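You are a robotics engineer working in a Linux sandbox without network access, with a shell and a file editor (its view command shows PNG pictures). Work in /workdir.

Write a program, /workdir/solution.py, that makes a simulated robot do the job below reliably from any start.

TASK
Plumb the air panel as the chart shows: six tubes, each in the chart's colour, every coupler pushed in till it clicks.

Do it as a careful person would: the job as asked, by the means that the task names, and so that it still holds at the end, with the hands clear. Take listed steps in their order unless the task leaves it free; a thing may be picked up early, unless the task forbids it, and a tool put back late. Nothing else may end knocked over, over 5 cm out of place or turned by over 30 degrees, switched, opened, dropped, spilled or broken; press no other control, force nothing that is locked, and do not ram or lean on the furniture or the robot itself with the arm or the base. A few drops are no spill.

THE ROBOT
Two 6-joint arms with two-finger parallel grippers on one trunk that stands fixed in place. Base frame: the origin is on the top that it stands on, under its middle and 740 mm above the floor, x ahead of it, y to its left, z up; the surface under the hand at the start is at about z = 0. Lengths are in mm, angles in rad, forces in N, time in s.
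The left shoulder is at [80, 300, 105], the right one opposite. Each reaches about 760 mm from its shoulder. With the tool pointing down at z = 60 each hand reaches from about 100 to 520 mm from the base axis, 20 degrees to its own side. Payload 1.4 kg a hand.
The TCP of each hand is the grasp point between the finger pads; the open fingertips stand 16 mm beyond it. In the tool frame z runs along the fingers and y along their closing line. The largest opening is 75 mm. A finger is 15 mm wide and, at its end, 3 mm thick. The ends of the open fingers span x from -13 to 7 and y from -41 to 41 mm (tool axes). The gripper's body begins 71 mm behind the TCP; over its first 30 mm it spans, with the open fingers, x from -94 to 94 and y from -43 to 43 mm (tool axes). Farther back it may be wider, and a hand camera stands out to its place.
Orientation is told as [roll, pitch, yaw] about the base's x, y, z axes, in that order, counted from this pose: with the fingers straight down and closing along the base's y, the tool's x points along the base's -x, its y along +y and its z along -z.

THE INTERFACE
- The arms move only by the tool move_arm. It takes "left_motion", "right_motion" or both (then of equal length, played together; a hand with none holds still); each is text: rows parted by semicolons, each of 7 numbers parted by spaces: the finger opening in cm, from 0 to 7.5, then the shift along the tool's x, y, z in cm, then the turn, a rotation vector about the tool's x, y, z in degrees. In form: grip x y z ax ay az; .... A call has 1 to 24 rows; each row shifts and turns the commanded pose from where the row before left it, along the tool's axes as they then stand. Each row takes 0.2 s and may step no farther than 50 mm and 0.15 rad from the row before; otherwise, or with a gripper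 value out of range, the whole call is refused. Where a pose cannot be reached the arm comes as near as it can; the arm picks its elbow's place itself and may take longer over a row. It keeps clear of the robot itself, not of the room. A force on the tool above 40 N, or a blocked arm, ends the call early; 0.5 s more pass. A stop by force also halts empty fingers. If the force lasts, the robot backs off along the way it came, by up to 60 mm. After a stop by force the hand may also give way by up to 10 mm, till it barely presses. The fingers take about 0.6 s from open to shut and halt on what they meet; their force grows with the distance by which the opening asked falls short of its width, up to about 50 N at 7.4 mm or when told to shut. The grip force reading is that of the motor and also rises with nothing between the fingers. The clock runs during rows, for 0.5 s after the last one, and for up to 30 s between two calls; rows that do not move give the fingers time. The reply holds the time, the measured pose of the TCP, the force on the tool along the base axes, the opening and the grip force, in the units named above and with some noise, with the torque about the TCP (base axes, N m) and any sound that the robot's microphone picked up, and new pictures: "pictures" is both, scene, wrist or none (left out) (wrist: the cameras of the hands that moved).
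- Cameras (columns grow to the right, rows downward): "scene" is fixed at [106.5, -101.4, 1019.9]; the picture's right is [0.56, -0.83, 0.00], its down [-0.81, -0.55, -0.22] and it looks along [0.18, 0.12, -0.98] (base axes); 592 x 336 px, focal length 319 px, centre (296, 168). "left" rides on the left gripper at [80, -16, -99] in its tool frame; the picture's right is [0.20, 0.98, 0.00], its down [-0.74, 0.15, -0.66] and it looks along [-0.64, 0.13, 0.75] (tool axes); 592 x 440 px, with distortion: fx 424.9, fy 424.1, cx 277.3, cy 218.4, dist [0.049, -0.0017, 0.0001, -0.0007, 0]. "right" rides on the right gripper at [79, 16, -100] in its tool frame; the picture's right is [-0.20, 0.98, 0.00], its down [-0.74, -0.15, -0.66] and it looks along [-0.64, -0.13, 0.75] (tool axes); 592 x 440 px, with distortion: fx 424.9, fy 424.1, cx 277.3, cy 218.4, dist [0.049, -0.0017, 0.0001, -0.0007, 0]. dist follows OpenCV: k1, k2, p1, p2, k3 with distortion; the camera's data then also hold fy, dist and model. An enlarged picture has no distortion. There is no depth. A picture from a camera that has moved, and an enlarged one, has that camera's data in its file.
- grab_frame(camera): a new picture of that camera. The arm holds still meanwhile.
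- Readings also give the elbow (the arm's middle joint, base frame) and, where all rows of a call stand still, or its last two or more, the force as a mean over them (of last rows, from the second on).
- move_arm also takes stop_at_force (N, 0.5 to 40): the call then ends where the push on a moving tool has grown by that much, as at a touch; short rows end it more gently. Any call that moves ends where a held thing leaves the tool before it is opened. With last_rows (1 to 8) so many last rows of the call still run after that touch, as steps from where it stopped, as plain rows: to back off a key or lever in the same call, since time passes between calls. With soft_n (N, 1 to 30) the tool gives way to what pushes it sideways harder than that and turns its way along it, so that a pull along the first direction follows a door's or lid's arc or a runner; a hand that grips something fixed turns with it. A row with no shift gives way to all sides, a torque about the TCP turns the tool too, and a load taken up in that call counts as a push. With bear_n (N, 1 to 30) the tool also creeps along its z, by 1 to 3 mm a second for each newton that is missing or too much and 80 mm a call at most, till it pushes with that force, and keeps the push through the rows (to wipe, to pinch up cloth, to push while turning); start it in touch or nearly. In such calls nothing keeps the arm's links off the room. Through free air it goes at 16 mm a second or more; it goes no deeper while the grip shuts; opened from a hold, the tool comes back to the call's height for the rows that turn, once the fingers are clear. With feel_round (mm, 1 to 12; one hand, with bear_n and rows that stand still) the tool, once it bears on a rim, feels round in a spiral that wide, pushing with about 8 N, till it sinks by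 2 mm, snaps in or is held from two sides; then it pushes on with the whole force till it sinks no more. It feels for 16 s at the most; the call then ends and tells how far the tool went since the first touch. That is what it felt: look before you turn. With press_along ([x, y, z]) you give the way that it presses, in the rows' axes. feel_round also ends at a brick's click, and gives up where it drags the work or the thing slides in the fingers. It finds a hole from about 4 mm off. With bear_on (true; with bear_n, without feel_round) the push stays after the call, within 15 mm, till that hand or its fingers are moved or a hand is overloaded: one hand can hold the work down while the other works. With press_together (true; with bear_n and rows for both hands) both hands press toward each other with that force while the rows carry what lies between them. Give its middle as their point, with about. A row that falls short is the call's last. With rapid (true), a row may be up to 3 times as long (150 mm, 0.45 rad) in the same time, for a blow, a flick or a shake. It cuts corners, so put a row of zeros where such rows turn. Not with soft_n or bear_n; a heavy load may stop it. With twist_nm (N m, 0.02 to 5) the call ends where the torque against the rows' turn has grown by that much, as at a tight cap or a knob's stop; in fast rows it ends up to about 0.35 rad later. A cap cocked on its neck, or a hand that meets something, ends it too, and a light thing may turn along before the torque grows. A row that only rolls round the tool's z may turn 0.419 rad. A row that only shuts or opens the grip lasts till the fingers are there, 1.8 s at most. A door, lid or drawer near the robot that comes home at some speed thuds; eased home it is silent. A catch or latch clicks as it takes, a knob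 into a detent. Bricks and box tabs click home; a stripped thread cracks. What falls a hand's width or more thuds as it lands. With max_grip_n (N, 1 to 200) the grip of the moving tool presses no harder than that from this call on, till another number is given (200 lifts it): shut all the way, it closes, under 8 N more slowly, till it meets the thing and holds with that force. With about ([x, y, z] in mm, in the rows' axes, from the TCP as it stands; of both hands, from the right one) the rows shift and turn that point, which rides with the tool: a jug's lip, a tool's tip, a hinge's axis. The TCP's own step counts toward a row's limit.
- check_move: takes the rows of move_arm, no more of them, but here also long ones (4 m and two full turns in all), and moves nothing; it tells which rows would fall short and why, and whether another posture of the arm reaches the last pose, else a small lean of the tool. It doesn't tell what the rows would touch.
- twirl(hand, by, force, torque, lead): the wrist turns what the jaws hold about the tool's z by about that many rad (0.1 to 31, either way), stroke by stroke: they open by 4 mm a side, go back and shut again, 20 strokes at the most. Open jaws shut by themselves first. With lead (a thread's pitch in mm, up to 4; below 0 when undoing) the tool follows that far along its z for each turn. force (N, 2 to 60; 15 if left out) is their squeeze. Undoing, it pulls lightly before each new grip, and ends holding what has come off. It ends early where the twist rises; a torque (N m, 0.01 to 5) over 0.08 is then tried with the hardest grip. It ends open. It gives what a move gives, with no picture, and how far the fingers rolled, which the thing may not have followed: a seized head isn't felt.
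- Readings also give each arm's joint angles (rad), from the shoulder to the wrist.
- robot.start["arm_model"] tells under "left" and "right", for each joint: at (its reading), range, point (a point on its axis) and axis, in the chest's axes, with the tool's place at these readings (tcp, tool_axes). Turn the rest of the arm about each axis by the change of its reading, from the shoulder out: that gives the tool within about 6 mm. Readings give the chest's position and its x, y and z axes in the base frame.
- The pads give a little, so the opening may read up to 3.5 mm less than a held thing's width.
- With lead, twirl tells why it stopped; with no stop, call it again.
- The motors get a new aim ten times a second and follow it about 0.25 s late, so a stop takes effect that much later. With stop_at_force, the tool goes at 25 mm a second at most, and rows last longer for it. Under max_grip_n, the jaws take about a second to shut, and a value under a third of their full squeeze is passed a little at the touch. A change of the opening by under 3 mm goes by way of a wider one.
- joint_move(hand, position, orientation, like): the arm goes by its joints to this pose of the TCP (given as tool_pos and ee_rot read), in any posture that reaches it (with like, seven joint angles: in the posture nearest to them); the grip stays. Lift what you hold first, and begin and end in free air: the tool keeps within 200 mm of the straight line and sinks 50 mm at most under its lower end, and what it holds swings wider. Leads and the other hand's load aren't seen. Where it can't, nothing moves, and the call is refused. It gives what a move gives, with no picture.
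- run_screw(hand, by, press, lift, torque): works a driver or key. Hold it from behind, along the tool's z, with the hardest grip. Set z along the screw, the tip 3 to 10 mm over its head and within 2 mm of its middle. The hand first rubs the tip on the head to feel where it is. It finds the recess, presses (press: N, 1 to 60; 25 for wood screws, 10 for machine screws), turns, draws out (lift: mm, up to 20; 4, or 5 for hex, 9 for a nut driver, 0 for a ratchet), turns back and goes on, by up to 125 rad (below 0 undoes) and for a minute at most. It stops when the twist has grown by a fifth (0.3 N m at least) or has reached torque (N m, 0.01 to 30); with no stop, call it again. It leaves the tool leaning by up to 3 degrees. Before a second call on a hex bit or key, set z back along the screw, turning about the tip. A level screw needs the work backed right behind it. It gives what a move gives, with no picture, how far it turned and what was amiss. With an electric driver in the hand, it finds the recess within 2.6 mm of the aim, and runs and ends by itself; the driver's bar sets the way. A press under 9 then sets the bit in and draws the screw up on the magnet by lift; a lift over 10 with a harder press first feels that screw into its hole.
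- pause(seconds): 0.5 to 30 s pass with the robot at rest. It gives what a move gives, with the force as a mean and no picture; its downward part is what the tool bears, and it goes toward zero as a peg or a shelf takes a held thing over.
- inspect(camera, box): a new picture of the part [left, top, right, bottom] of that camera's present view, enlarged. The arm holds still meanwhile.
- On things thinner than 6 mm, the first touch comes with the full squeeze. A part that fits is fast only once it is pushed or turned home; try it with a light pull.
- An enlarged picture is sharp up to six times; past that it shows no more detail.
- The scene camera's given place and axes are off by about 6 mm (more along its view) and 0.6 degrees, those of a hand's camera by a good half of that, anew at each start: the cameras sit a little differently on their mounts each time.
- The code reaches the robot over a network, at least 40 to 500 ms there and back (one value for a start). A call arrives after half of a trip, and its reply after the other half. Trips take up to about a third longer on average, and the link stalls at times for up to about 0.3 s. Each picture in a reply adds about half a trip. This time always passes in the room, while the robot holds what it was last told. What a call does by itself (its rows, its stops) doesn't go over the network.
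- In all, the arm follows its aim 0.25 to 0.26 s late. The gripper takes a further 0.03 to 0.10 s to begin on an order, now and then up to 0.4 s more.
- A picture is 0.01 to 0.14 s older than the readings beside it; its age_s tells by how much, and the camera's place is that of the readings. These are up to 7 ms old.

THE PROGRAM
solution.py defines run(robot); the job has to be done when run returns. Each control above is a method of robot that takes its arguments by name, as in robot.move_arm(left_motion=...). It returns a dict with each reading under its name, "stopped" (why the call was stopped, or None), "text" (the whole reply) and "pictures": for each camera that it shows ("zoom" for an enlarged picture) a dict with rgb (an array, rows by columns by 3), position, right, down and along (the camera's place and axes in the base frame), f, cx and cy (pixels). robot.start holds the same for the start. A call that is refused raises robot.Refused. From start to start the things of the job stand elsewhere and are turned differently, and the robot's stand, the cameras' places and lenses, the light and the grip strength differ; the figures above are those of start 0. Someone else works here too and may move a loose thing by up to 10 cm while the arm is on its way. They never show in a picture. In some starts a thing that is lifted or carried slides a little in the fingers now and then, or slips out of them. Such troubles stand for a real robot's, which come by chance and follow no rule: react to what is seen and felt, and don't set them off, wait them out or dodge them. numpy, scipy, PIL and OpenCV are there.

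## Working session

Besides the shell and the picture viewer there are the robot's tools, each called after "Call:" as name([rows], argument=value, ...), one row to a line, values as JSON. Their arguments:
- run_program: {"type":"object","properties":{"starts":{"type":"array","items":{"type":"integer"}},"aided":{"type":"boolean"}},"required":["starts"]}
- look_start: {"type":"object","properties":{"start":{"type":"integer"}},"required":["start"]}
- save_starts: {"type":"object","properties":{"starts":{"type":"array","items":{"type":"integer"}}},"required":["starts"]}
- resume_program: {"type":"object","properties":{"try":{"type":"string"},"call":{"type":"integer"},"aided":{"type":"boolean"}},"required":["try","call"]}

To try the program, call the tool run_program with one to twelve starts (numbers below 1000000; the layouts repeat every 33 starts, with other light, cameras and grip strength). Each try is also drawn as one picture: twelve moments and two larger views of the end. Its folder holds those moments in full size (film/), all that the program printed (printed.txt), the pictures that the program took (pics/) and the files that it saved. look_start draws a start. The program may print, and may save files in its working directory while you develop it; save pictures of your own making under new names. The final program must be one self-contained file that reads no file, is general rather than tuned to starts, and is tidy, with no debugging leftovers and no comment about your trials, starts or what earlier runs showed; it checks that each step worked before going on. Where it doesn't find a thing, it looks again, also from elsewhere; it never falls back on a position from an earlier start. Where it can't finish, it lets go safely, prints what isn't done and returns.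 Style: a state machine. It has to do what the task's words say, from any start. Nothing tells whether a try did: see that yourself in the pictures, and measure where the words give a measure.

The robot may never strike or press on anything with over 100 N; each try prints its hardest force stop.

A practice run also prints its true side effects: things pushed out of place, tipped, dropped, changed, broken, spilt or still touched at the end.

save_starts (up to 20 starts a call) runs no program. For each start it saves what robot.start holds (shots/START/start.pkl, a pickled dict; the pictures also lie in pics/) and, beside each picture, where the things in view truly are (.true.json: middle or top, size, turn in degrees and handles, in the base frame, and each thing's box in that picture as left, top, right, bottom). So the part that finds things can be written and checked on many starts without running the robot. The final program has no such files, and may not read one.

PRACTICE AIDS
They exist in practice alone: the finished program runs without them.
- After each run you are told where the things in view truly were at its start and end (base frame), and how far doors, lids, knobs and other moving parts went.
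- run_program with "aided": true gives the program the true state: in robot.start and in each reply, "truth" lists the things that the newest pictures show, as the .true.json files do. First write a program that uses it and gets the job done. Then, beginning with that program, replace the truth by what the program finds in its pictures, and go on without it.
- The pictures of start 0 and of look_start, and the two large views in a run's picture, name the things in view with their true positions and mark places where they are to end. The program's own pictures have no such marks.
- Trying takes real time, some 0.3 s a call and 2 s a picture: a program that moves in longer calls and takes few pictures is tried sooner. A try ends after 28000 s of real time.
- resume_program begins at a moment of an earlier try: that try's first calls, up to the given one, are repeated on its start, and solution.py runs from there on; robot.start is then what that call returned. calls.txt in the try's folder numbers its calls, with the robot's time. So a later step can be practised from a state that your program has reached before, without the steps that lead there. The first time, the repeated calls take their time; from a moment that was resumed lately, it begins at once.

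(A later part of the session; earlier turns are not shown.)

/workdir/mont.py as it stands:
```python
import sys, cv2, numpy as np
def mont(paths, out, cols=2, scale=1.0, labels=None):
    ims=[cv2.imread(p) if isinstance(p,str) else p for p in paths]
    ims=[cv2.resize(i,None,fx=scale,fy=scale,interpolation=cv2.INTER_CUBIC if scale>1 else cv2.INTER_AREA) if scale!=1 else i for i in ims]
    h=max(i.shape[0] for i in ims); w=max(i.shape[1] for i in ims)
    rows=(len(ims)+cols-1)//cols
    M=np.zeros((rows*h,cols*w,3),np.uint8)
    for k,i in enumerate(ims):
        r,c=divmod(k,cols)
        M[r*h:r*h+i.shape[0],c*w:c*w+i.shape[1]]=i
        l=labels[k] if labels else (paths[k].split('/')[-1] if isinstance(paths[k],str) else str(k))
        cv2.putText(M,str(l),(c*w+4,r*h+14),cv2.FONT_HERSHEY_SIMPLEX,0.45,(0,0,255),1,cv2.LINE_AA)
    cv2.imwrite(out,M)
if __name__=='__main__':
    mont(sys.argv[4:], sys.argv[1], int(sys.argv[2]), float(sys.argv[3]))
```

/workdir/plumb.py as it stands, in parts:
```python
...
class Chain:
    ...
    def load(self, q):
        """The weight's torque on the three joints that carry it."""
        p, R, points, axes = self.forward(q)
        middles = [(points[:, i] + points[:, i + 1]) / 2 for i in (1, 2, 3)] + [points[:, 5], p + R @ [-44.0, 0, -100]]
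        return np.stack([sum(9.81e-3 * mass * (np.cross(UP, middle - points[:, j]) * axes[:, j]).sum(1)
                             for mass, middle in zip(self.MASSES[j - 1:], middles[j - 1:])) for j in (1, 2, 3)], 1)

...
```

Call:
run_program(starts=[422,423,424,425,426,427,428,429,430,431,432])

```text
start 422: the program ran to its end; ended at 274 s after 158 calls; force stops 0; side effects: none; picture: runs/046_start422/film.png
truly, at the start (base frame, mm): black air tube middle [278.0, 356.0, 4.0]; black coupler middle [376.0, 403.0, 7.0], turned -82.0 degrees; black coupler middle [385.0, 340.0, 7.0], turned -82.0 degrees; blue air tube middle [223.0, 253.0, 4.0]; blue coupler middle [333.0, 250.0, 7.0], turned -109.0 degrees; blue coupler middle [312.0, 189.0, 7.0], turned -109.0 degrees; yellow air tube middle [221.0, 80.0, 5.0]; yellow coupler middle [316.0, 135.0, 7.0], turned -74.0 degrees; yellow coupler middle [327.0, 77.0, 8.0], turned -73.0 degrees; blue air tube middle [235.0, 23.0, 5.0]; blue coupler middle [344.0, 31.0, 7.0], turned -102.0 degrees; blue coupler middle [331.0, -30.0, 7.0], turned -103.0 degrees; yellow air tube middle [294.0, -160.0, 4.0]; yellow coupler middle [398.0, -128.0, 7.0], turned -90.0 degrees; yellow coupler middle [398.0, -192.0, 7.0], turned -90.0 degrees; black air tube middle [248.0, -348.0, 4.0]
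truly, at the end (base frame, mm): black air tube middle [344.0, 244.0, 25.0]; black coupler middle [435.0, 350.0, 40.0], turned -90.0 degrees; black coupler middle [435.0, 140.0, 40.0], turned -90.0 degrees; blue air tube middle [339.0, 185.0, 21.0]; blue coupler middle [435.0, 270.0, 40.0], turned -90.0 degrees; blue coupler middle [435.0, 100.0, 40.0], turned -90.0 degrees; yellow air tube middle [344.0, 118.0, 22.0]; yellow coupler middle [435.0, 220.0, 40.0], turned -90.0 degrees; yellow coupler middle [435.0, 60.0, 40.0], turned -90.0 degrees; blue air tube middle [346.0, -30.0, 26.0]; blue coupler middle [434.0, 20.0, 40.0], turned -91.0 degrees; blue coupler middle [433.0, -140.0, 40.0], turned -91.0 degrees; yellow air tube middle [338.0, -104.0, 24.0]; yellow coupler middle [435.0, -20.0, 40.0], turned -90.0 degrees; yellow coupler middle [435.0, -190.0, 40.0], turned -90.0 degrees; black air tube middle [344.0, -165.0, 27.0]

start 423: the program ran to its end; ended at 364 s after 189 calls; force stops 0; side effects: none; picture: runs/046_start423/film.png
truly, at the start (base frame, mm): black air tube middle [243.0, 454.0, 4.0]; black coupler middle [351.0, 436.0, 7.0], turned -117.0 degrees; black coupler middle [322.0, 379.0, 7.0], turned -117.0 degrees; blue air tube middle [280.0, 235.0, 4.0]; blue coupler middle [378.0, 282.0, 7.0], turned -82.0 degrees; blue coupler middle [387.0, 218.0, 7.0], turned -82.0 degrees; yellow air tube middle [247.0, 108.0, 6.0]; yellow coupler middle [346.0, 163.0, 7.0], turned -73.0 degrees; yellow coupler middle [349.0, 105.0, 7.0], turned -73.0 degrees; blue air tube middle [253.0, 38.0, 6.0]; blue coupler middle [356.0, 63.0, 7.0], turned -95.0 degrees; blue coupler middle [359.0, 0.0, 7.0], turned -96.0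 degrees; yellow air tube middle [209.0, -132.0, 4.0]; yellow coupler middle [302.0, -76.0, 7.0], turned -76.0 degrees; yellow coupler middle [318.0, -138.0, 7.0], turned -76.0 degrees; black air tube middle [255.0, -212.0, 4.0]
truly, at the end (base frame, mm): black air tube middle [344.0, 294.0, 28.0]; black coupler middle [435.0, 400.0, 40.0], turned -90.0 degrees; black coupler middle [435.0, 190.0, 40.0], turned -90.0 degrees; blue air tube middle [339.0, 235.0, 21.0]; blue coupler middle [435.0, 320.0, 40.0], turned -90.0 degrees; blue coupler middle [435.0, 150.0, 40.0], turned -90.0 degrees; yellow air tube middle [342.0, 168.0, 26.0]; yellow coupler middle [435.0, 270.0, 39.0], turned -89.0 degrees; yellow coupler middle [435.0, 110.0, 40.0], turned -90.0 degrees; blue air tube middle [348.0, 20.0, 22.0]; blue coupler middle [435.0, 70.0, 40.0], turned -90.0 degrees; blue coupler middle [434.0, -90.0, 40.0], turned -91.0 degrees; yellow air tube middle [338.0, -55.0, 21.0]; yellow coupler middle [434.0, 30.0, 40.0], turned -90.0 degrees; yellow coupler middle [434.0, -140.0, 40.0], turned -90.0 degrees; black air tube middle [344.0, -115.0, 26.0]

start 424: the program ran to its end; ended at 279 s after 153 calls; force stops 0; side effects: none; picture: runs/046_start424/film.png
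truly, at the start (base frame, mm): black air tube middle [198.0, 291.0, 4.0]; black coupler middle [305.0, 314.0, 7.0], turned -95.0 degrees; black coupler middle [300.0, 250.0, 7.0], turned -95.0 degrees; blue air tube middle [283.0, 209.0, 4.0]; blue coupler middle [396.0, 199.0, 7.0], turned -121.0 degrees; blue coupler middle [363.0, 144.0, 7.0], turned -121.0 degrees; yellow air tube middle [280.0, 64.0, 4.0]; yellow coupler middle [389.0, 61.0, 7.0], turned -109.0 degrees; yellow coupler middle [369.0, 0.0, 7.0], turned -109.0 degrees; blue air tube middle [278.0, -104.0, 4.0]; blue coupler middle [378.0, -64.0, 7.0], turned -83.0 degrees; blue coupler middle [385.0, -127.0, 7.0], turned -83.0 degrees; yellow air tube middle [183.0, -216.0, 7.0]; yellow coupler middle [273.0, -150.0, 7.0], turned -71.0 degrees; yellow coupler middle [288.0, -210.0, 7.0], turned -69.0 degrees; black air tube middle [230.0, -290.0, 6.0]
truly, at the end (base frame, mm): black air tube middle [344.0, 195.0, 27.0]; black coupler middle [435.0, 300.0, 40.0], turned -90.0 degrees; black coupler middle [435.0, 90.0, 40.0], turned -90.0 degrees; blue air tube middle [340.0, 127.0, 21.0]; blue coupler middle [435.0, 220.0, 40.0], turned -90.0 degrees; blue coupler middle [435.0, 50.0, 39.0], turned -90.0 degrees; yellow air tube middle [337.0, 90.0, 23.0]; yellow coupler middle [435.0, 170.0, 40.0], turned -90.0 degrees; yellow coupler middle [435.0, 10.0, 40.0], turned -90.0 degrees; blue air tube middle [338.0, -108.0, 21.0]; blue coupler middle [435.0, -30.0, 40.0], turned -90.0 degrees; blue coupler middle [435.0, -190.0, 40.0], turned -90.0 degrees; yellow air tube middle [338.0, -155.0, 24.0]; yellow coupler middle [435.0, -70.0, 40.0], turned -90.0 degrees; yellow coupler middle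 [435.0, -240.0, 40.0], turned -90.0 degrees; black air tube middle [345.0, -213.0, 24.0]

start 425: the program ran to its end; ended at 1195 s after 628 calls; force stops 0; side effects: none; picture: runs/046_start425/film.png
truly, at the start (base frame, mm): black air tube middle [188.0, 189.0, 5.0]; black coupler middle [277.0, 267.0, 8.0], turned -62.0 degrees; black coupler middle [297.0, 172.0, 7.0], turned -78.0 degrees; blue air tube middle [291.0, 252.0, 4.0]; blue coupler middle [398.0, 230.0, 7.0], turned -119.0 degrees; blue coupler middle [366.0, 174.0, 7.0], turned -117.0 degrees; yellow air tube middle [262.0, 112.0, 4.0]; yellow coupler middle [377.0, 109.0, 7.0], turned -119.0 degrees; yellow coupler middle [345.0, 54.0, 7.0], turned -119.0 degrees; blue air tube middle [266.0, -42.0, 4.0]; blue coupler middle [374.0, -24.0, 7.0], turned -97.0 degrees; blue coupler middle [366.0, -87.0, 7.0], turned -97.0 degrees; yellow air tube middle [221.0, -210.0, 4.0]; yellow coupler middle [326.0, -182.0, 7.0], turned -92.0 degrees; yellow coupler middle [324.0, -246.0, 7.0], turned -92.0 degrees; black air tube middle [282.0, -398.0, 4.0]
truly, at the end (base frame, mm): black air tube middle [402.0, 182.0, 57.0]; black coupler middle [435.0, 300.0, 40.0], turned -89.0 degrees; black coupler middle [318.0, 110.0, 10.0], turned -132.0 degrees; blue air tube middle [338.0, 137.0, 22.0]; blue coupler middle [435.0, 220.0, 40.0], turned -89.0 degrees; blue coupler middle [435.0, 50.0, 40.0], turned -91.0 degrees; yellow air tube middle [339.0, 83.0, 21.0]; yellow coupler middle [435.0, 170.0, 40.0], turned -90.0 degrees; yellow coupler middle [435.0, 10.0, 40.0], turned -91.0 degrees; blue air tube middle [338.0, -110.0, 21.0]; blue coupler middle [435.0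, -30.0, 40.0], turned -90.0 degrees; blue coupler middle [435.0, -190.0, 40.0], turned -90.0 degrees; yellow air tube middle [339.0, -155.0, 23.0]; yellow coupler middle [435.0, -70.0, 40.0], turned -90.0 degrees; yellow coupler middle [435.0, -240.0, 40.0], turned -90.0 degrees; black air tube middle [343.0, -218.0, 27.0]
Not done: the black tube is not plugged into P.

start 426: the program ran to its end; ended at 559 s after 253 calls; force stops 0; side effects: none; picture: runs/046_start426/film.png
truly, at the start (base frame, mm): black air tube middle [190.0, 147.0, 5.0]; black coupler middle [285.0, 202.0, 8.0], turned -78.0 degrees; black coupler middle [299.0, 138.0, 7.0], turned -77.0 degrees; blue air tube middle [287.0, 205.0, 4.0]; blue coupler middle [396.0, 208.0, 7.0], turned -105.0 degrees; blue coupler middle [379.0, 146.0, 7.0], turned -105.0 degrees; yellow air tube middle [276.0, 24.0, 4.0]; yellow coupler middle [378.0, 64.0, 7.0], turned -85.0 degrees; yellow coupler middle [383.0, 1.0, 7.0], turned -85.0 degrees; blue air tube middle [257.0, -159.0, 4.0]; blue coupler middle [355.0, -111.0, 7.0], turned -81.0 degrees; blue coupler middle [365.0, -174.0, 7.0], turned -81.0 degrees; yellow air tube middle [271.0, -272.0, 4.0]; yellow coupler middle [370.0, -235.0, 7.0], turned -82.0 degrees; yellow coupler middle [379.0, -299.0, 7.0], turned -82.0 degrees; black air tube middle [196.0, -338.0, 4.0]
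truly, at the end (base frame, mm): black air tube middle [345.0, 146.0, 24.0]; black coupler middle [435.0, 250.0, 40.0], turned -90.0 degrees; black coupler middle [435.0, 40.0, 40.0], turned -91.0 degrees; blue air tube middle [338.0, 85.0, 26.0]; blue coupler middle [435.0, 170.0, 40.0], turned -90.0 degrees; blue coupler middle [435.0, 0.0, 40.0], turned -90.0 degrees; yellow air tube middle [356.0, 26.0, 26.0]; yellow coupler middle [434.0, 120.0, 40.0], turned -89.0 degrees; yellow coupler middle [435.0, -40.0, 40.0], turned -91.0 degrees; blue air tube middle [338.0, -158.0, 21.0]; blue coupler middle [435.0, -80.0, 40.0], turned -90.0 degrees; blue coupler middle [435.0, -240.0, 40.0], turned -91.0 degrees; yellow air tube middle [339.0, -200.0, 23.0]; yellow coupler middle [435.0, -120.0, 40.0], turned -90.0 degrees; yellow coupler middle [435.0, -290.0, 40.0], turned -90.0 degrees; black air tube middle [344.0, -264.0, 27.0]

start 427: the program ran to its end; ended at 275 s after 144 calls; force stops 0; side effects: none; picture: runs/046_start427/film.png
truly, at the start (base frame, mm): black air tube middle [196.0, 258.0, 4.0]; black coupler middle [278.0, 331.0, 7.0], turned -65.0 degrees; black coupler middle [304.0, 273.0, 7.0], turned -65.0 degrees; blue air tube middle [297.0, 170.0, 4.0]; blue coupler middle [405.0, 183.0, 7.0], turned -100.0 degrees; blue coupler middle [394.0, 120.0, 7.0], turned -100.0 degrees; yellow air tube middle [239.0, 11.0, 4.0]; yellow coupler middle [310.0, 94.0, 7.0], turned -57.0 degrees; yellow coupler middle [344.0, 40.0, 7.0], turned -57.0 degrees; blue air tube middle [259.0, -106.0, 4.0]; blue coupler middle [342.0, -36.0, 7.0], turned -66.0 degrees; blue coupler middle [367.0, -95.0, 7.0], turned -67.0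 degrees; yellow air tube middle [222.0, -169.0, 6.0]; yellow coupler middle [332.0, -178.0, 7.0], turned -110.0 degrees; yellow coupler middle [306.0, -236.0, 7.0], turned -111.0 degrees; black air tube middle [271.0, -327.0, 4.0]
truly, at the end (base frame, mm): black air tube middle [344.0, 195.0, 27.0]; black coupler middle [435.0, 300.0, 40.0], turned -90.0 degrees; black coupler middle [435.0, 90.0, 40.0], turned -90.0 degrees; blue air tube middle [338.0, 136.0, 23.0]; blue coupler middle [435.0, 220.0, 40.0], turned -90.0 degrees; blue coupler middle [435.0, 50.0, 40.0], turned -90.0 degrees; yellow air tube middle [338.0, 89.0, 21.0]; yellow coupler middle [435.0, 170.0, 40.0], turned -90.0 degrees; yellow coupler middle [435.0, 10.0, 40.0], turned -90.0 degrees; blue air tube middle [338.0, -110.0, 21.0]; blue coupler middle [435.0, -30.0, 40.0], turned -90.0 degrees; blue coupler middle [435.0, -190.0, 40.0], turned -90.0 degrees; yellow air tube middle [339.0, -155.0, 23.0]; yellow coupler middle [435.0, -70.0, 40.0], turned -90.0 degrees; yellow coupler middle [435.0, -240.0, 40.0], turned -90.0 degrees; black air tube middle [344.0, -215.0, 26.0]

start 428: the program ran to its end; ended at 312 s after 152 calls; force stops 0; side effects: none; picture: runs/046_start428/film.png
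truly, at the start (base frame, mm): black air tube middle [227.0, 186.0, 4.0]; black coupler middle [332.0, 215.0, 7.0], turned -92.0 degrees; black coupler middle [330.0, 151.0, 7.0], turned -92.0 degrees; blue air tube middle [219.0, 50.0, 4.0]; blue coupler middle [323.0, 85.0, 7.0], turned -89.0 degrees; blue coupler middle [324.0, 21.0, 7.0], turned -89.0 degrees; yellow air tube middle [270.0, -79.0, 4.0]; yellow coupler middle [367.0, -32.0, 7.0], turned -78.0 degrees; yellow coupler middle [380.0, -95.0, 7.0], turned -78.0 degrees; blue air tube middle [233.0, -183.0, 4.0]; blue coupler middle [319.0, -116.0, 7.0], turned -69.0 degrees; blue coupler middle [342.0, -175.0, 7.0], turned -69.0 degrees; yellow air tube middle [208.0, -333.0, 6.0]; yellow coupler middle [280.0, -244.0, 7.0], turned -52.0 degrees; yellow coupler middle [309.0, -306.0, 7.0], turned -55.0 degrees; black air tube middle [276.0, -381.0, 4.0]
truly, at the end (base frame, mm): black air tube middle [344.0, 94.0, 28.0]; black coupler middle [435.0, 200.0, 40.0], turned -90.0 degrees; black coupler middle [435.0, -10.0, 40.0], turned -90.0 degrees; blue air tube middle [339.0, 34.0, 22.0]; blue coupler middle [435.0, 120.0, 40.0], turned -90.0 degrees; blue coupler middle [435.0, -50.0, 40.0], turned -90.0 degrees; yellow air tube middle [338.0, -6.0, 24.0]; yellow coupler middle [435.0, 70.0, 40.0], turned -90.0 degrees; yellow coupler middle [435.0, -90.0, 40.0], turned -90.0 degrees; blue air tube middle [339.0, -200.0, 24.0]; blue coupler middle [435.0, -130.0, 40.0], turned -90.0 degrees; blue coupler middle [435.0, -290.0, 40.0], turned -90.0 degrees; yellow air tube middle [339.0, -255.0, 21.0]; yellow coupler middle [435.0, -170.0, 40.0], turned -90.0 degrees; yellow coupler middle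 [435.0, -340.0, 40.0], turned -90.0 degrees; black air tube middle [343.0, -313.0, 30.0]

start 429: the program ran to its end; ended at 372 s after 219 calls; force stops 0; side effects: none; picture: runs/046_start429/film.png
truly, at the start (base frame, mm): black air tube middle [247.0, 371.0, 4.0]; black coupler middle [356.0, 369.0, 7.0], turned -108.0 degrees; black coupler middle [337.0, 308.0, 7.0], turned -108.0 degrees; blue air tube middle [179.0, 155.0, 6.0]; blue coupler middle [285.0, 186.0, 7.0], turned -90.0 degrees; blue coupler middle [281.0, 122.0, 8.0], turned -90.0 degrees; yellow air tube middle [272.0, 102.0, 4.0]; yellow coupler middle [380.0, 117.0, 7.0], turned -100.0 degrees; yellow coupler middle [370.0, 54.0, 7.0], turned -99.0 degrees; blue air tube middle [226.0, -80.0, 4.0]; blue coupler middle [328.0, -41.0, 7.0], turned -86.0 degrees; blue coupler middle [333.0, -104.0, 7.0], turned -86.0 degrees; yellow air tube middle [271.0, -228.0, 7.0]; yellow coupler middle [368.0, -184.0, 7.0], turned -83.0 degrees; yellow coupler middle [376.0, -248.0, 7.0], turned -83.0 degrees; black air tube middle [201.0, -239.0, 4.0]
truly, at the end (base frame, mm): black air tube middle [344.0, 195.0, 27.0]; black coupler middle [435.0, 300.0, 40.0], turned -90.0 degrees; black coupler middle [435.0, 90.0, 40.0], turned -90.0 degrees; blue air tube middle [338.0, 135.0, 24.0]; blue coupler middle [435.0, 220.0, 40.0], turned -90.0 degrees; blue coupler middle [435.0, 50.0, 40.0], turned -90.0 degrees; yellow air tube middle [338.0, 90.0, 21.0]; yellow coupler middle [435.0, 170.0, 40.0], turned -90.0 degrees; yellow coupler middle [435.0, 10.0, 40.0], turned -90.0 degrees; blue air tube middle [338.0, -109.0, 21.0]; blue coupler middle [435.0,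 -30.0, 40.0], turned -90.0 degrees; blue coupler middle [435.0, -190.0, 40.0], turned -91.0 degrees; yellow air tube middle [340.0, -155.0, 23.0]; yellow coupler middle [435.0, -70.0, 40.0], turned -90.0 degrees; yellow coupler middle [435.0, -240.0, 40.0], turned -90.0 degrees; black air tube middle [344.0, -214.0, 27.0]

start 430: the program ran to its end; ended at 267 s after 150 calls; force stops 0; side effects: none; picture: runs/046_start430/film.png
truly, at the start (base frame, mm): black air tube middle [191.0, 269.0, 4.0]; black coupler middle [289.0, 316.0, 7.0], turned -82.0 degrees; black coupler middle [299.0, 253.0, 7.0], turned -82.0 degrees; blue air tube middle [263.0, 184.0, 4.0]; blue coupler middle [368.0, 214.0, 7.0], turned -91.0 degrees; blue coupler middle [367.0, 150.0, 7.0], turned -91.0 degrees; yellow air tube middle [228.0, 27.0, 4.0]; yellow coupler middle [317.0, 90.0, 7.0], turned -71.0 degrees; yellow coupler middle [338.0, 30.0, 7.0], turned -71.0 degrees; blue air tube middle [277.0, -92.0, 4.0]; blue coupler middle [358.0, -18.0, 7.0], turned -65.0 degrees; blue coupler middle [385.0, -76.0, 7.0], turned -65.0 degrees; yellow air tube middle [241.0, -131.0, 6.0]; yellow coupler middle [346.0, -123.0, 8.0], turned -107.0 degrees; yellow coupler middle [339.0, -190.0, 7.0], turned -107.0 degrees; black air tube middle [250.0, -365.0, 4.0]
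truly, at the end (base frame, mm): black air tube middle [344.0, 195.0, 28.0]; black coupler middle [435.0, 300.0, 40.0], turned -90.0 degrees; black coupler middle [435.0, 90.0, 40.0], turned -91.0 degrees; blue air tube middle [339.0, 135.0, 21.0]; blue coupler middle [435.0, 220.0, 40.0], turned -90.0 degrees; blue coupler middle [435.0, 50.0, 39.0], turned -90.0 degrees; yellow air tube middle [337.0, 91.0, 23.0]; yellow coupler middle [435.0, 170.0, 40.0], turned -90.0 degrees; yellow coupler middle [435.0, 10.0, 40.0], turned -91.0 degrees; blue air tube middle [337.0, -109.0, 23.0]; blue coupler middle [435.0, -30.0, 40.0], turned -90.0 degrees; blue coupler middle [435.0, -190.0, 40.0], turned -90.0 degrees; yellow air tube middle [339.0, -156.0, 21.0]; yellow coupler middle [435.0, -70.0, 40.0], turned -90.0 degrees; yellow coupler middle [435.0, -240.0, 40.0], turned -90.0 degrees; black air tube middle [344.0, -214.0, 28.0]

start 431: the program ran to its end; ended at 255 s after 146 calls; force stops 0; side effects: none; picture: runs/046_start431/film.png
truly, at the start (base frame, mm): black air tube middle [255.0, 311.0, 4.0]; black coupler middle [347.0, 370.0, 7.0], turned -74.0 degrees; black coupler middle [364.0, 309.0, 7.0], turned -74.0 degrees; blue air tube middle [271.0, 186.0, 4.0]; blue coupler middle [368.0, 237.0, 7.0], turned -79.0 degrees; blue coupler middle [380.0, 174.0, 7.0], turned -79.0 degrees; yellow air tube middle [273.0, 47.0, 4.0]; yellow coupler middle [381.0, 61.0, 7.0], turned -100.0 degrees; yellow coupler middle [371.0, -2.0, 7.0], turned -100.0 degrees; blue air tube middle [247.0, -77.0, 4.0]; blue coupler middle [354.0, -60.0, 7.0], turned -98.0 degrees; blue coupler middle [345.0, -124.0, 7.0], turned -98.0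 degrees; yellow air tube middle [214.0, -217.0, 4.0]; yellow coupler middle [310.0, -166.0, 7.0], turned -79.0 degrees; yellow coupler middle [322.0, -229.0, 7.0], turned -79.0 degrees; black air tube middle [286.0, -393.0, 4.0]
truly, at the end (base frame, mm): black air tube middle [344.0, 195.0, 26.0]; black coupler middle [435.0, 300.0, 40.0], turned -90.0 degrees; black coupler middle [435.0, 90.0, 40.0], turned -90.0 degrees; blue air tube middle [339.0, 135.0, 23.0]; blue coupler middle [435.0, 220.0, 40.0], turned -90.0 degrees; blue coupler middle [435.0, 50.0, 40.0], turned -90.0 degrees; yellow air tube middle [338.0, 88.0, 21.0]; yellow coupler middle [435.0, 170.0, 39.0], turned -89.0 degrees; yellow coupler middle [435.0, 10.0, 40.0], turned -90.0 degrees; blue air tube middle [338.0, -110.0, 21.0]; blue coupler middle [435.0, -30.0, 40.0], turned -90.0 degrees; blue coupler middle [435.0, -190.0, 40.0], turned -90.0 degrees; yellow air tube middle [339.0, -155.0, 23.0]; yellow coupler middle [435.0, -70.0, 40.0], turned -90.0 degrees; yellow coupler middle [435.0, -240.0, 40.0], turned -90.0 degrees; black air tube middle [344.0, -215.0, 26.0]

start 432: the program ran to its end; ended at 256 s after 150 calls; force stops 0; side effects: none; picture: runs/046_start432/film.png
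truly, at the start (base frame, mm): black air tube middle [302.0, 306.0, 4.0]; black coupler middle [408.0, 329.0, 7.0], turned -95.0 degrees; black coupler middle [403.0, 265.0, 7.0], turned -95.0 degrees; blue air tube middle [265.0, 168.0, 4.0]; blue coupler middle [374.0, 162.0, 7.0], turned -110.0 degrees; blue coupler middle [352.0, 102.0, 7.0], turned -110.0 degrees; yellow air tube middle [237.0, 35.0, 4.0]; yellow coupler middle [346.0, 44.0, 7.0], turned -103.0 degrees; yellow coupler middle [332.0, -19.0, 7.0], turned -103.0 degrees; blue air tube middle [279.0, -99.0, 4.0]; blue coupler middle [380.0, -59.0, 7.0], turned -85.0 degrees; blue coupler middle [386.0, -122.0, 7.0], turned -85.0 degrees; yellow air tube middle [223.0, -254.0, 4.0]; yellow coupler middle [330.0, -234.0, 7.0], turned -97.0 degrees; yellow coupler middle [323.0, -298.0, 7.0], turned -97.0 degrees; black air tube middle [286.0, -423.0, 4.0]
truly, at the end (base frame, mm): black air tube middle [344.0, 145.0, 27.0]; black coupler middle [435.0, 250.0, 40.0], turned -90.0 degrees; black coupler middle [435.0, 40.0, 40.0], turned -90.0 degrees; blue air tube middle [339.0, 85.0, 21.0]; blue coupler middle [435.0, 170.0, 40.0], turned -91.0 degrees; blue coupler middle [435.0, 0.0, 39.0], turned -90.0 degrees; yellow air tube middle [337.0, 41.0, 23.0]; yellow coupler middle [435.0, 120.0, 40.0], turned -90.0 degrees; yellow coupler middle [435.0, -40.0, 40.0], turned -90.0 degrees; blue air tube middle [338.0, -160.0, 21.0]; blue coupler middle [435.0, -80.0, 40.0], turned -90.0 degrees; blue coupler middle [435.0, -240.0, 40.0], turned -90.0 degrees; yellow air tube middle [339.0, -205.0, 23.0]; yellow coupler middle [435.0, -120.0, 40.0], turned -90.0 degrees; yellow coupler middle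 [435.0, -290.0, 40.0], turned -90.0 degrees; black air tube middle [344.0, -265.0, 26.0]
```

```bash
cd /workdir; md5sum plumb.py solution.py; for r in runs/046_*; do echo -n "${r#runs/046_}:[$(cat $r/printed.txt | head -3)] "; done; echo; python3 - <<'EOF'
import glob,json,numpy as np
fs=sorted(glob.glob('runs/046_start425/pics/*_left.json'))
out=[]
for f in fs:
    j=json.load(open(f)); p=j.get('position')
    out.append('%s%s'%(f.split('/')[-1][:3],np.round(p).astype(int).tolist()))
print(' '.join(out).replace(', ',','))
EOF
```

```text
eb85ec93281908919799592338c622ec  plumb.py
eb85ec93281908919799592338c622ec  solution.py
start422:[] start423:[] start424:[] start425:[Not done: the black tube is not plugged into P.] start426:[] start427:[] start428:[] start429:[] start430:[] start431:[] start432:[] 
000[320,281,225] 001[185,194,158] 002[254,134,135] 003[248,251,139] 005[224,302,196] 006[149,145,236] 007[140,179,234] 008[146,325,233] 040[227,168,137] 046[256,152,102] 053[198,113,133] 056[230,153,130] 061[259,-11,104] 069[218,226,132] 076[256,27,102] 084[250,283,138] 086[266,159,133] 094[255,198,101] 133[139,118,131] 134[154,142,231] 135[142,182,229] 136[142,331,232] 165[175,123,141] 176[151,142,232] 177[142,182,230] 179[146,330,230] 180[217,372,224] 181[216,243,223] 182[216,132,217] 183[227,164,221] 185[122,168,228] 188[189,153,134] 190[227,186,133] 192[156,129,130] 193[150,141,233] 195[142,184,228] 196[144,328,232] 197[218,372,222] 198[217,246,221] 199[218,130,219] 200[225,165,223] 202[118,170,229] 203[124,299,224] 206[99,149,134] 208[135,177,132] 211[61,125,130] 212[152,141,229] 213[141,184,228] 214[146,330,232] 215[218,372,225] 216[216,242,221] 217[214,130,222] 219[228,167,221] 220[118,170,227] 221[125,301,227] 224[207,142,123] 226[215,188,124] 229[204,100,126]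 230[146,138,228] 231[144,182,228] 232[150,330,229] 233[219,376,224] 234[215,240,221] 235[212,130,222] 237[227,165,225] 238[120,170,229] 239[126,302,221] 242[197,164,120] 244[224,208,120] 246[179,124,117] 247[151,143,231] 249[144,183,230] 250[144,330,230] 251[220,370,224] 252[216,247,219] 253[217,133,223] 254[224,163,224] 256[120,166,224] 257[125,303,224] 258[154,142,238] 259[141,182,227] 260[145,329,228] 261[216,374,222] 262[223,247,225] 263[212,127,223] 264[226,164,220] 266[120,169,226] 267[123,302,229] 273[151,144,228] 274[141,184,228] 275[144,331,232] 277[223,372,222] 278[213,244,220] 279[218,133,222] 280[226,162,223] 281[118,167,224] 282[126,299,227] 283[154,140,232] 285[142,185,229] 286[146,332,231] 287[220,373,221] 288[216,245,225] 289[216,128,221] 290[224,164,222] 291[120,171,224] 292[125,301,223] 297[152,143,228] 298[136,181,228] 300[147,330,231] 301[220,372,221] 302[217,246,223] 303[214,128,224] 304[228,165,223] 305[119,167,226] 306[127,303,226] 309[186,297,118] 317[150,141,230] 318[142,183,229] 319[144,330,229] 320[221,374,223] 321[217,243,223] 322[216,127,221] 323[226,166,223] 324[120,172,224] 325[126,297,227] 328[223,293,117] 330[264,307,122] 332[182,283,120] 340[151,141,229] 341[141,185,229] 342[148,328,232] 343[218,378,222] 344[215,241,221] 345[214,127,223] 346[227,166,222] 347[119,166,224] 348[124,300,227] 351[222,301,122] 352[150,144,230] 353[143,181,228] 354[143,332,232] 356[218,372,224] 357[220,243,222] 358[214,127,218] 359[226,166,224] 360[119,167,224] 361[126,303,232] 362[152,141,229] 363[141,182,228] 364[147,329,228] 365[216,373,224] 366[216,244,222] 367[221,130,224] 368[225,166,222] 369[121,167,227] 370[125,300,225] 377[150,141,230] 378[142,183,228] 379[144,328,233] 380[218,376,224] 381[218,244,219] 382[212,131,220] 383[228,162,225] 384[122,170,227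] 385[124,302,226] 395[105,30,131] 398[85,68,129] 400[125,-9,130] 406[150,143,229] 407[142,182,230] 408[148,326,227] 409[217,380,225] 410[218,240,224] 411[217,126,222] 412[226,168,222] 413[121,169,225] 414[123,301,226] 425[94,50,130] 427[94,89,130] 429[111,6,131] 430[149,140,230] 431[140,185,227] 432[147,331,232] 433[218,373,226] 434[215,245,225] 435[215,125,217] 436[228,166,221] 437[122,167,226] 438[126,302,228] 441[221,247,120] 448[256,68,105] 467[151,141,230] 468[143,183,228] 470[146,332,233] 475[110,127,119] 481[114,128,119] 484[154,144,226] 485[143,184,229] 486[143,330,234] 487[150,141,229] 489[142,184,229] 490[144,333,231] 491[223,374,225] 492[216,238,222] 493[217,130,222] 494[224,165,222] 495[120,169,224] 496[124,301,225] 502[149,142,228] 503[143,183,230] 504[145,327,232] 505[217,376,222] 506[218,247,223] 507[216,128,222] 508[225,163,221] 509[120,168,224] 511[128,303,229] 514[310,213,135] 521[242,73,104] 526[155,139,230] 527[142,186,229] 528[144,330,232] 530[234,-2,146] 536[257,279,103] 544[401,85,133] 546[379,123,128] 548[333,149,135] 550[154,-111,122] 552[169,-97,120] 558[257,66,104] 593[150,137,229] 594[145,187,232] 595[146,328,229] 597[216,374,222] 598[217,245,222] 599[214,129,221] 610[150,188,231] 611[142,183,230] 612[144,329,231] 619[203,255,132] 621[238,281,130] 623[163,236,130] 625[154,66,118] 627[147,110,121] 634[153,141,231] 635[141,181,228] 636[147,328,230] 638[176,172,165] 640[191,211,164] 642[163,123,165] 649[257,66,104] 668[150,139,229] 669[146,187,230] 670[144,331,228] 672[176,78,121] 674[198,64,106] 681[148,142,232] 682[142,184,229] 683[149,328,228] 684[306,85,192] 685[306,226,181] 686[153,143,231] 687[141,183,229] 688[147,330,229]
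```

View /workdir/runs/046_start425/film.png

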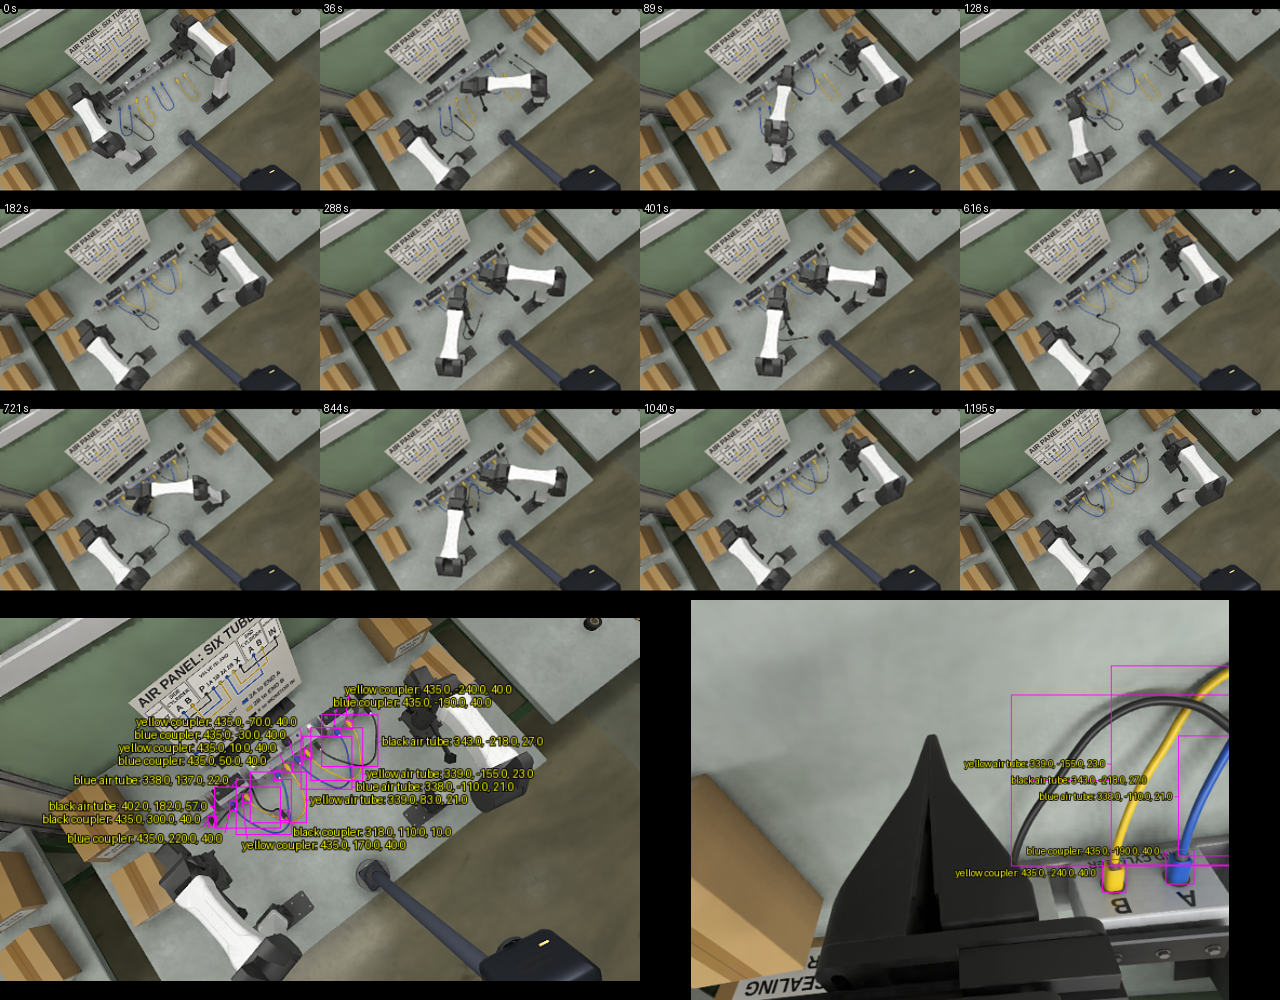

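```bash
cd /workdir && cat > rawpics.py <<'EOF'
import sys,glob,cv2
from mont import mont
# python3 rawpics.py run cols scale n[l|r] ...
ims=[];lab=[]
for a in sys.argv[4:]:
    side='right' if a.endswith('r') else 'left'; n=int(a.rstrip('lr'))
    im=cv2.imread(f'runs/{sys.argv[1]}/pics/{n:03d}_{side}.png')
    if im is not None: ims.append(im[:330]); lab.append(a)
mont(ims,'v/a.png',int(sys.argv[2]),float(sys.argv[3]),lab)
EOF
python3 rawpics.py 046_start425 4 0.54 6 7 69 84 86 133 134 135 165 176 177 188 190 192 193 195 206 208 211 224
```

```text
(no output)
```

View /workdir/v/a.png

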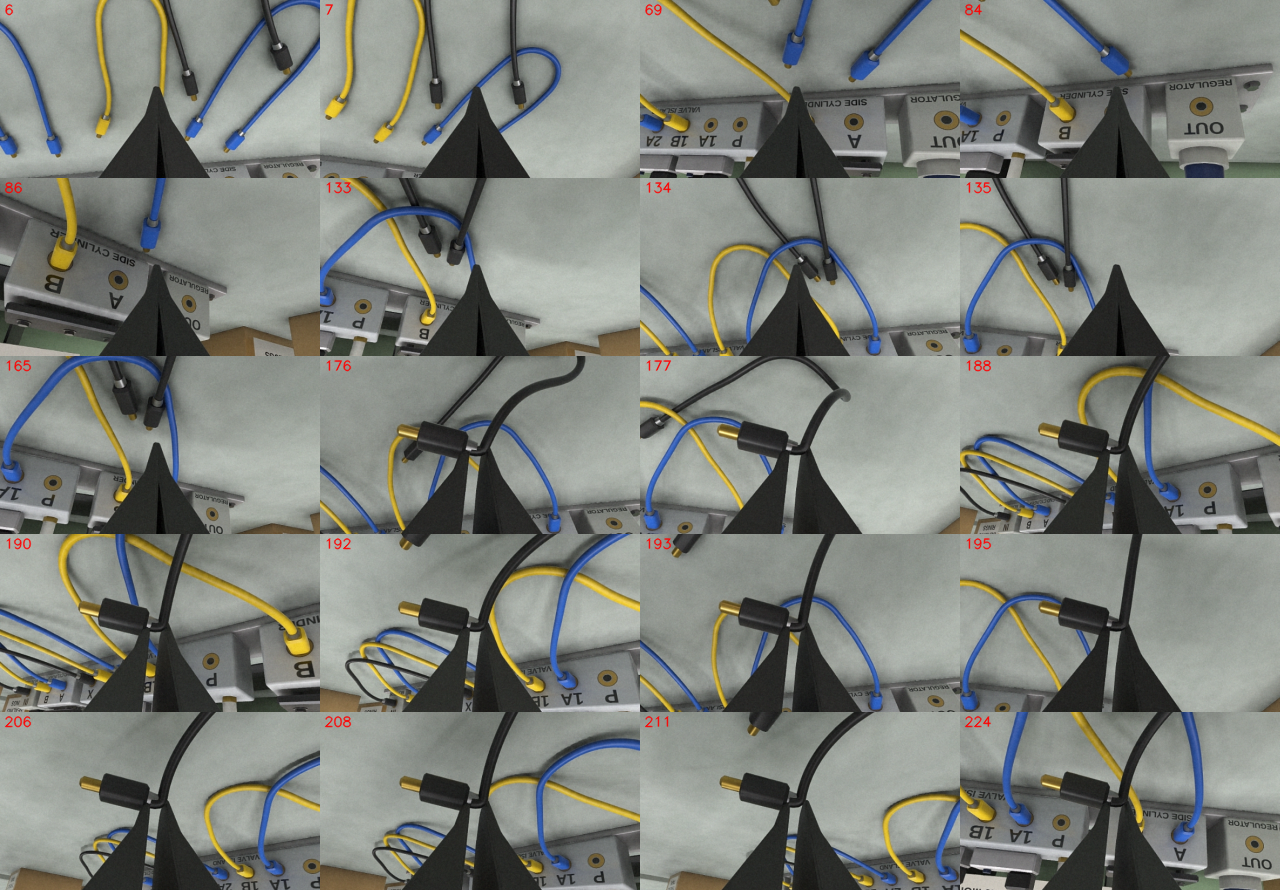

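```bash
cd /workdir && python3 - <<'EOF'
import cv2
from mont import mont
ims=[];lab=[]
for n in (165,176,206,242,258,273,283,297):
    im=cv2.imread(f'runs/046_start425/pics/{n:03d}_left.png')
    ims.append(im[60:260,130:390]); lab.append(str(n))
mont(ims,'v/b.png',4,1.2,lab)
EOF
python3 rawpics.py 046_start425 4 0.4 258 273 297 309 317 328 340 351 352 377 395 406; python3 - <<'EOF'
import cv2,numpy as np
a,b=cv2.imread('/workdir/v/b.png'),cv2.imread('/workdir/v/a.png')
w=max(a.shape[1],b.shape[1]); P=lambda i:np.pad(i,((0,0),(0,w-i.shape[1]),(0,0)))
cv2.imwrite('/workdir/v/a.png',np.vstack([P(a),P(b)]))
EOF
sed -n '128,150p' runs/046_start425/calls.txt | tr '\n' ';'
```

```text
128 219.2 s move_arm;129 222.5 s move_arm;130 223.8 s move_arm;131 226.4 s move_arm;132 231.1 s move_arm;133 232.7 s move_arm;134 232.9 s check_move;135 234.6 s move_arm;136 235.1 s check_move;137 235.3 s check_move;138 237.5 s move_arm;139 238.4 s move_arm;140 241.4 s move_arm;141 244.4 s move_arm;142 246.7 s move_arm;143 249.1 s move_arm;144 252.1 s move_arm;145 253.7 s move_arm;146 257.5 s move_arm;147 261.9 s move_arm;148 265.3 s move_arm;149 267.4 s move_arm;150 269.8 s move_arm;
```

View /workdir/v/a.png

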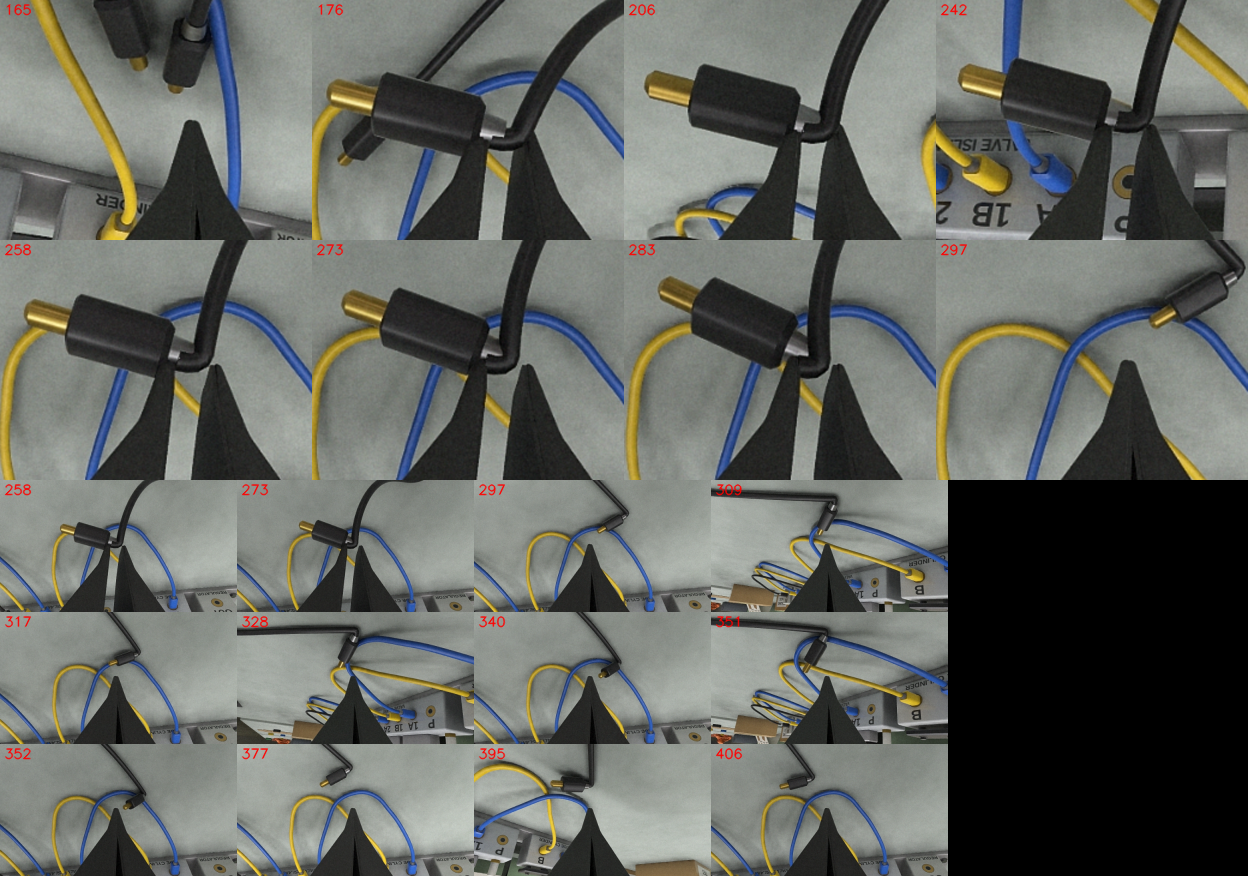

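```bash
cd /workdir && grep -h -c "   shake" runs/0[2-4]*/log.txt | awk '{n+=1; s+=$1} END {print n" runs, "s" shakes"}'; grep "   shake" runs/0[2-4]*/log.txt | cut -c1-80 | tail -30; cat > peek.py <<'EOF'
import cv2,numpy as np
def run(robot):
    s=robot.start
    print({k:s[k] for k in s if k.startswith('left_') and 'joint' not in k and 'elbow' not in k}, s.get('stopped'), s.get('heard'))
    r=robot.grab_frame(camera='left')
    cv2.imwrite('/workdir/v/peek_%d.png'%round(s['time']*10), r['pictures']['left']['rgb'][...,::-1])
    print([(t['name'],t['centre'],t['yaw']+90,t.get('tilt')) for t in r.get('truth',[]) if t['name']=='black coupler'])
EOF
cp peek.py solution.py
```

```text
135 runs, 4 shakes
runs/024_start86/log.txt:   shake 10.5 [ 305. -236.   19.]
runs/033_start324/log.txt:   shake 12.8 [320. -95.  95.]
runs/035_start324/log.txt:   shake 13.1 [322.  64.  94.]
runs/035_start324/log.txt:   shake 14.4 [321.  65.  94.]
```

Call:
resume_program(try="046_start425", call=139, aided=true)

```text
start 425: the program ran to its end; ended at 239 s after 1 calls; force stops 0; side effects: none; picture: runs/047_start425/film.png
truly, at the start (base frame, mm): black air tube middle [188.0, 189.0, 5.0]; black coupler middle [277.0, 267.0, 8.0], turned -62.0 degrees; black coupler middle [297.0, 172.0, 7.0], turned -78.0 degrees; blue air tube middle [291.0, 252.0, 4.0]; blue coupler middle [398.0, 230.0, 7.0], turned -119.0 degrees; blue coupler middle [366.0, 174.0, 7.0], turned -117.0 degrees; yellow air tube middle [262.0, 112.0, 4.0]; yellow coupler middle [377.0, 109.0, 7.0], turned -119.0 degrees; yellow coupler middle [345.0, 54.0, 7.0], turned -119.0 degrees; blue air tube middle [266.0, -42.0, 4.0]; blue coupler middle [374.0, -24.0, 7.0], turned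 -97.0 degrees; blue coupler middle [366.0, -87.0, 7.0], turned -97.0 degrees; yellow air tube middle [221.0, -210.0, 4.0]; yellow coupler middle [326.0, -182.0, 7.0], turned -92.0 degrees; yellow coupler middle [324.0, -246.0, 7.0], turned -92.0 degrees; black air tube middle [282.0, -398.0, 4.0]
truly, at the end (base frame, mm): black air tube middle [222.0, 124.0, 5.0]; black coupler middle [323.0, 167.0, 8.0], turned -81.0 degrees; black coupler middle [317.0, 142.0, 7.0], turned -61.0 degrees; blue air tube middle [339.0, 134.0, 23.0]; blue coupler middle [435.0, 220.0, 40.0], turned -90.0 degrees; blue coupler middle [435.0, 50.0, 40.0], turned -90.0 degrees; yellow air tube middle [339.0, 79.0, 22.0]; yellow coupler middle [435.0, 170.0, 40.0], turned -90.0 degrees; yellow coupler middle [435.0, 10.0, 40.0], turned -90.0 degrees; blue air tube middle [338.0, -110.0, 21.0]; blue coupler middle [435.0, -30.0, 40.0], turned -90.0 degrees; blue coupler middle [435.0, -190.0, 40.0], turned -90.0 degrees; yellow air tube middle [339.0, -154.0, 23.0]; yellow coupler middle [435.0, -70.0, 40.0], turned -90.0 degrees; yellow coupler middle [435.0, -240.0, 40.0], turned -90.0 degrees; black air tube middle [344.0, -215.0, 27.0]
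{'left_tool_pos': [287.4, 157.0, 37.5], 'left_ee_rot': [-0.007, -0.538, 0.147], 'left_wrist_force': [-0.2, -1.0, 0.3], 'left_torque': [-0.02, -0.05, 0.0], 'left_finger_gap': 0.0, 'left_gripper_force': 41.0} None None
[('black coupler', [323.0, 167.0, 8.0], 9.0, 85), ('black coupler', [317.0, 142.0, 7.0], 29.0, 90)]
```

Call:
resume_program(try="046_start425", call=140, aided=true)

```text
start 425: the program ran to its end; ended at 242 s after 1 calls; force stops 0; side effects: ap black0 tube a is still touched; ap black0 tube is still touched; ap blue1 tube is still touched; picture: runs/048_start425/film.png
truly, at the start (base frame, mm): black air tube middle [188.0, 189.0, 5.0]; black coupler middle [277.0, 267.0, 8.0], turned -62.0 degrees; black coupler middle [297.0, 172.0, 7.0], turned -78.0 degrees; blue air tube middle [291.0, 252.0, 4.0]; blue coupler middle [398.0, 230.0, 7.0], turned -119.0 degrees; blue coupler middle [366.0, 174.0, 7.0], turned -117.0 degrees; yellow air tube middle [262.0, 112.0, 4.0]; yellow coupler middle [377.0, 109.0, 7.0], turned -119.0 degrees; yellow coupler middle [345.0, 54.0, 7.0], turned -119.0 degrees; blue air tube middle [266.0, -42.0, 4.0]; blue coupler middle [374.0, -24.0, 7.0], turned -97.0 degrees; blue coupler middle [366.0, -87.0, 7.0], turned -97.0 degrees; yellow air tube middle [221.0, -210.0, 4.0]; yellow coupler middle [326.0, -182.0, 7.0], turned -92.0 degrees; yellow coupler middle [324.0, -246.0, 7.0], turned -92.0 degrees; black air tube middle [282.0, -398.0, 4.0]
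truly, at the end (base frame, mm): black air tube middle [226.0, 137.0, 6.0]; black coupler middle [320.0, 143.0, 8.0], turned -135.0 degrees; black coupler middle [319.0, 53.0, 7.0], turned -124.0 degrees; blue air tube middle [341.0, 131.0, 22.0]; blue coupler middle [435.0, 220.0, 40.0], turned -89.0 degrees; blue coupler middle [435.0, 50.0, 40.0], turned -90.0 degrees; yellow air tube middle [339.0, 77.0, 25.0]; yellow coupler middle [435.0, 170.0, 40.0], turned -90.0 degrees; yellow coupler middle [435.0, 10.0, 40.0], turned -90.0 degrees; blue air tube middle [338.0, -110.0, 21.0]; blue coupler middle [435.0, -30.0, 40.0], turned -90.0 degrees; blue coupler middle [435.0, -190.0, 40.0], turned -90.0 degrees; yellow air tube middle [339.0, -154.0, 23.0]; yellow coupler middle [435.0, -70.0, 40.0], turned -90.0 degrees; yellow coupler middle [435.0, -240.0, 40.0], turned -90.0 degrees; black air tube middle [344.0, -215.0, 27.0]
{'left_tool_pos': [311.1, 162.5, 22.9], 'left_ee_rot': [-0.005, -0.527, 0.152], 'left_wrist_force': [-0.8, -0.6, 2.0], 'left_mean force': [-0.9, 0.23, 1.19], 'left_torque': [0.01, 0.01, -0.02], 'left_finger_gap': 4.0, 'left_gripper_force': 53.1} None None
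[('black coupler', [320.0, 143.0, 8.0], -45.0, 85), ('black coupler', [435.0, -110.0, 40.0], 0.0, 90)]
```

```bash
cd /workdir && cp plumb_v11.py solution.py; python3 - <<'EOF'
import cv2,glob
from mont import mont
fs=['runs/046_start425/pics/165_left.png']+sorted(glob.glob('v/peek_*.png'))
mont([cv2.imread(f)[:300,80:480] for f in fs],'v/a.png',3,1.05,[f[-12:-4] for f in fs]); print(fs)
EOF
```

```text
['runs/046_start425/pics/165_left.png', 'v/peek_2384.png', 'v/peek_2414.png']
```

View /workdir/v/a.png

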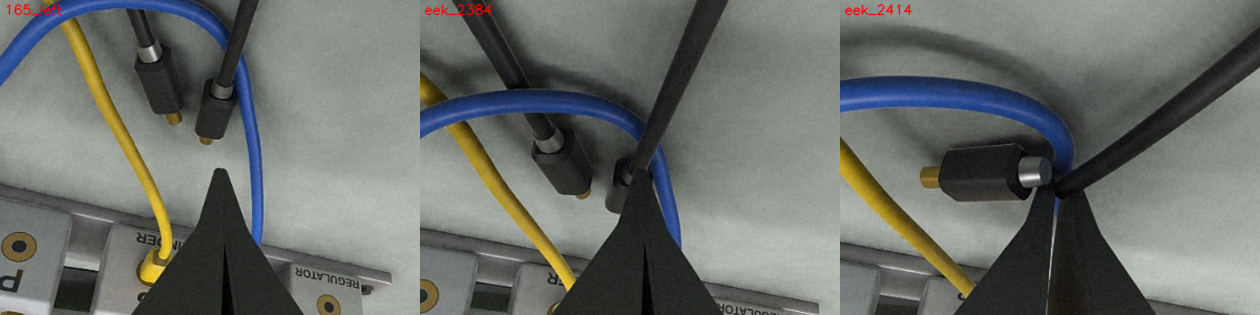

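```bash
cd /workdir && python3 rawpics.py 046_start425 4 0.54 441 448 514 521 552 558 642 649 668 672 674 681
```

```text
(no output)
```

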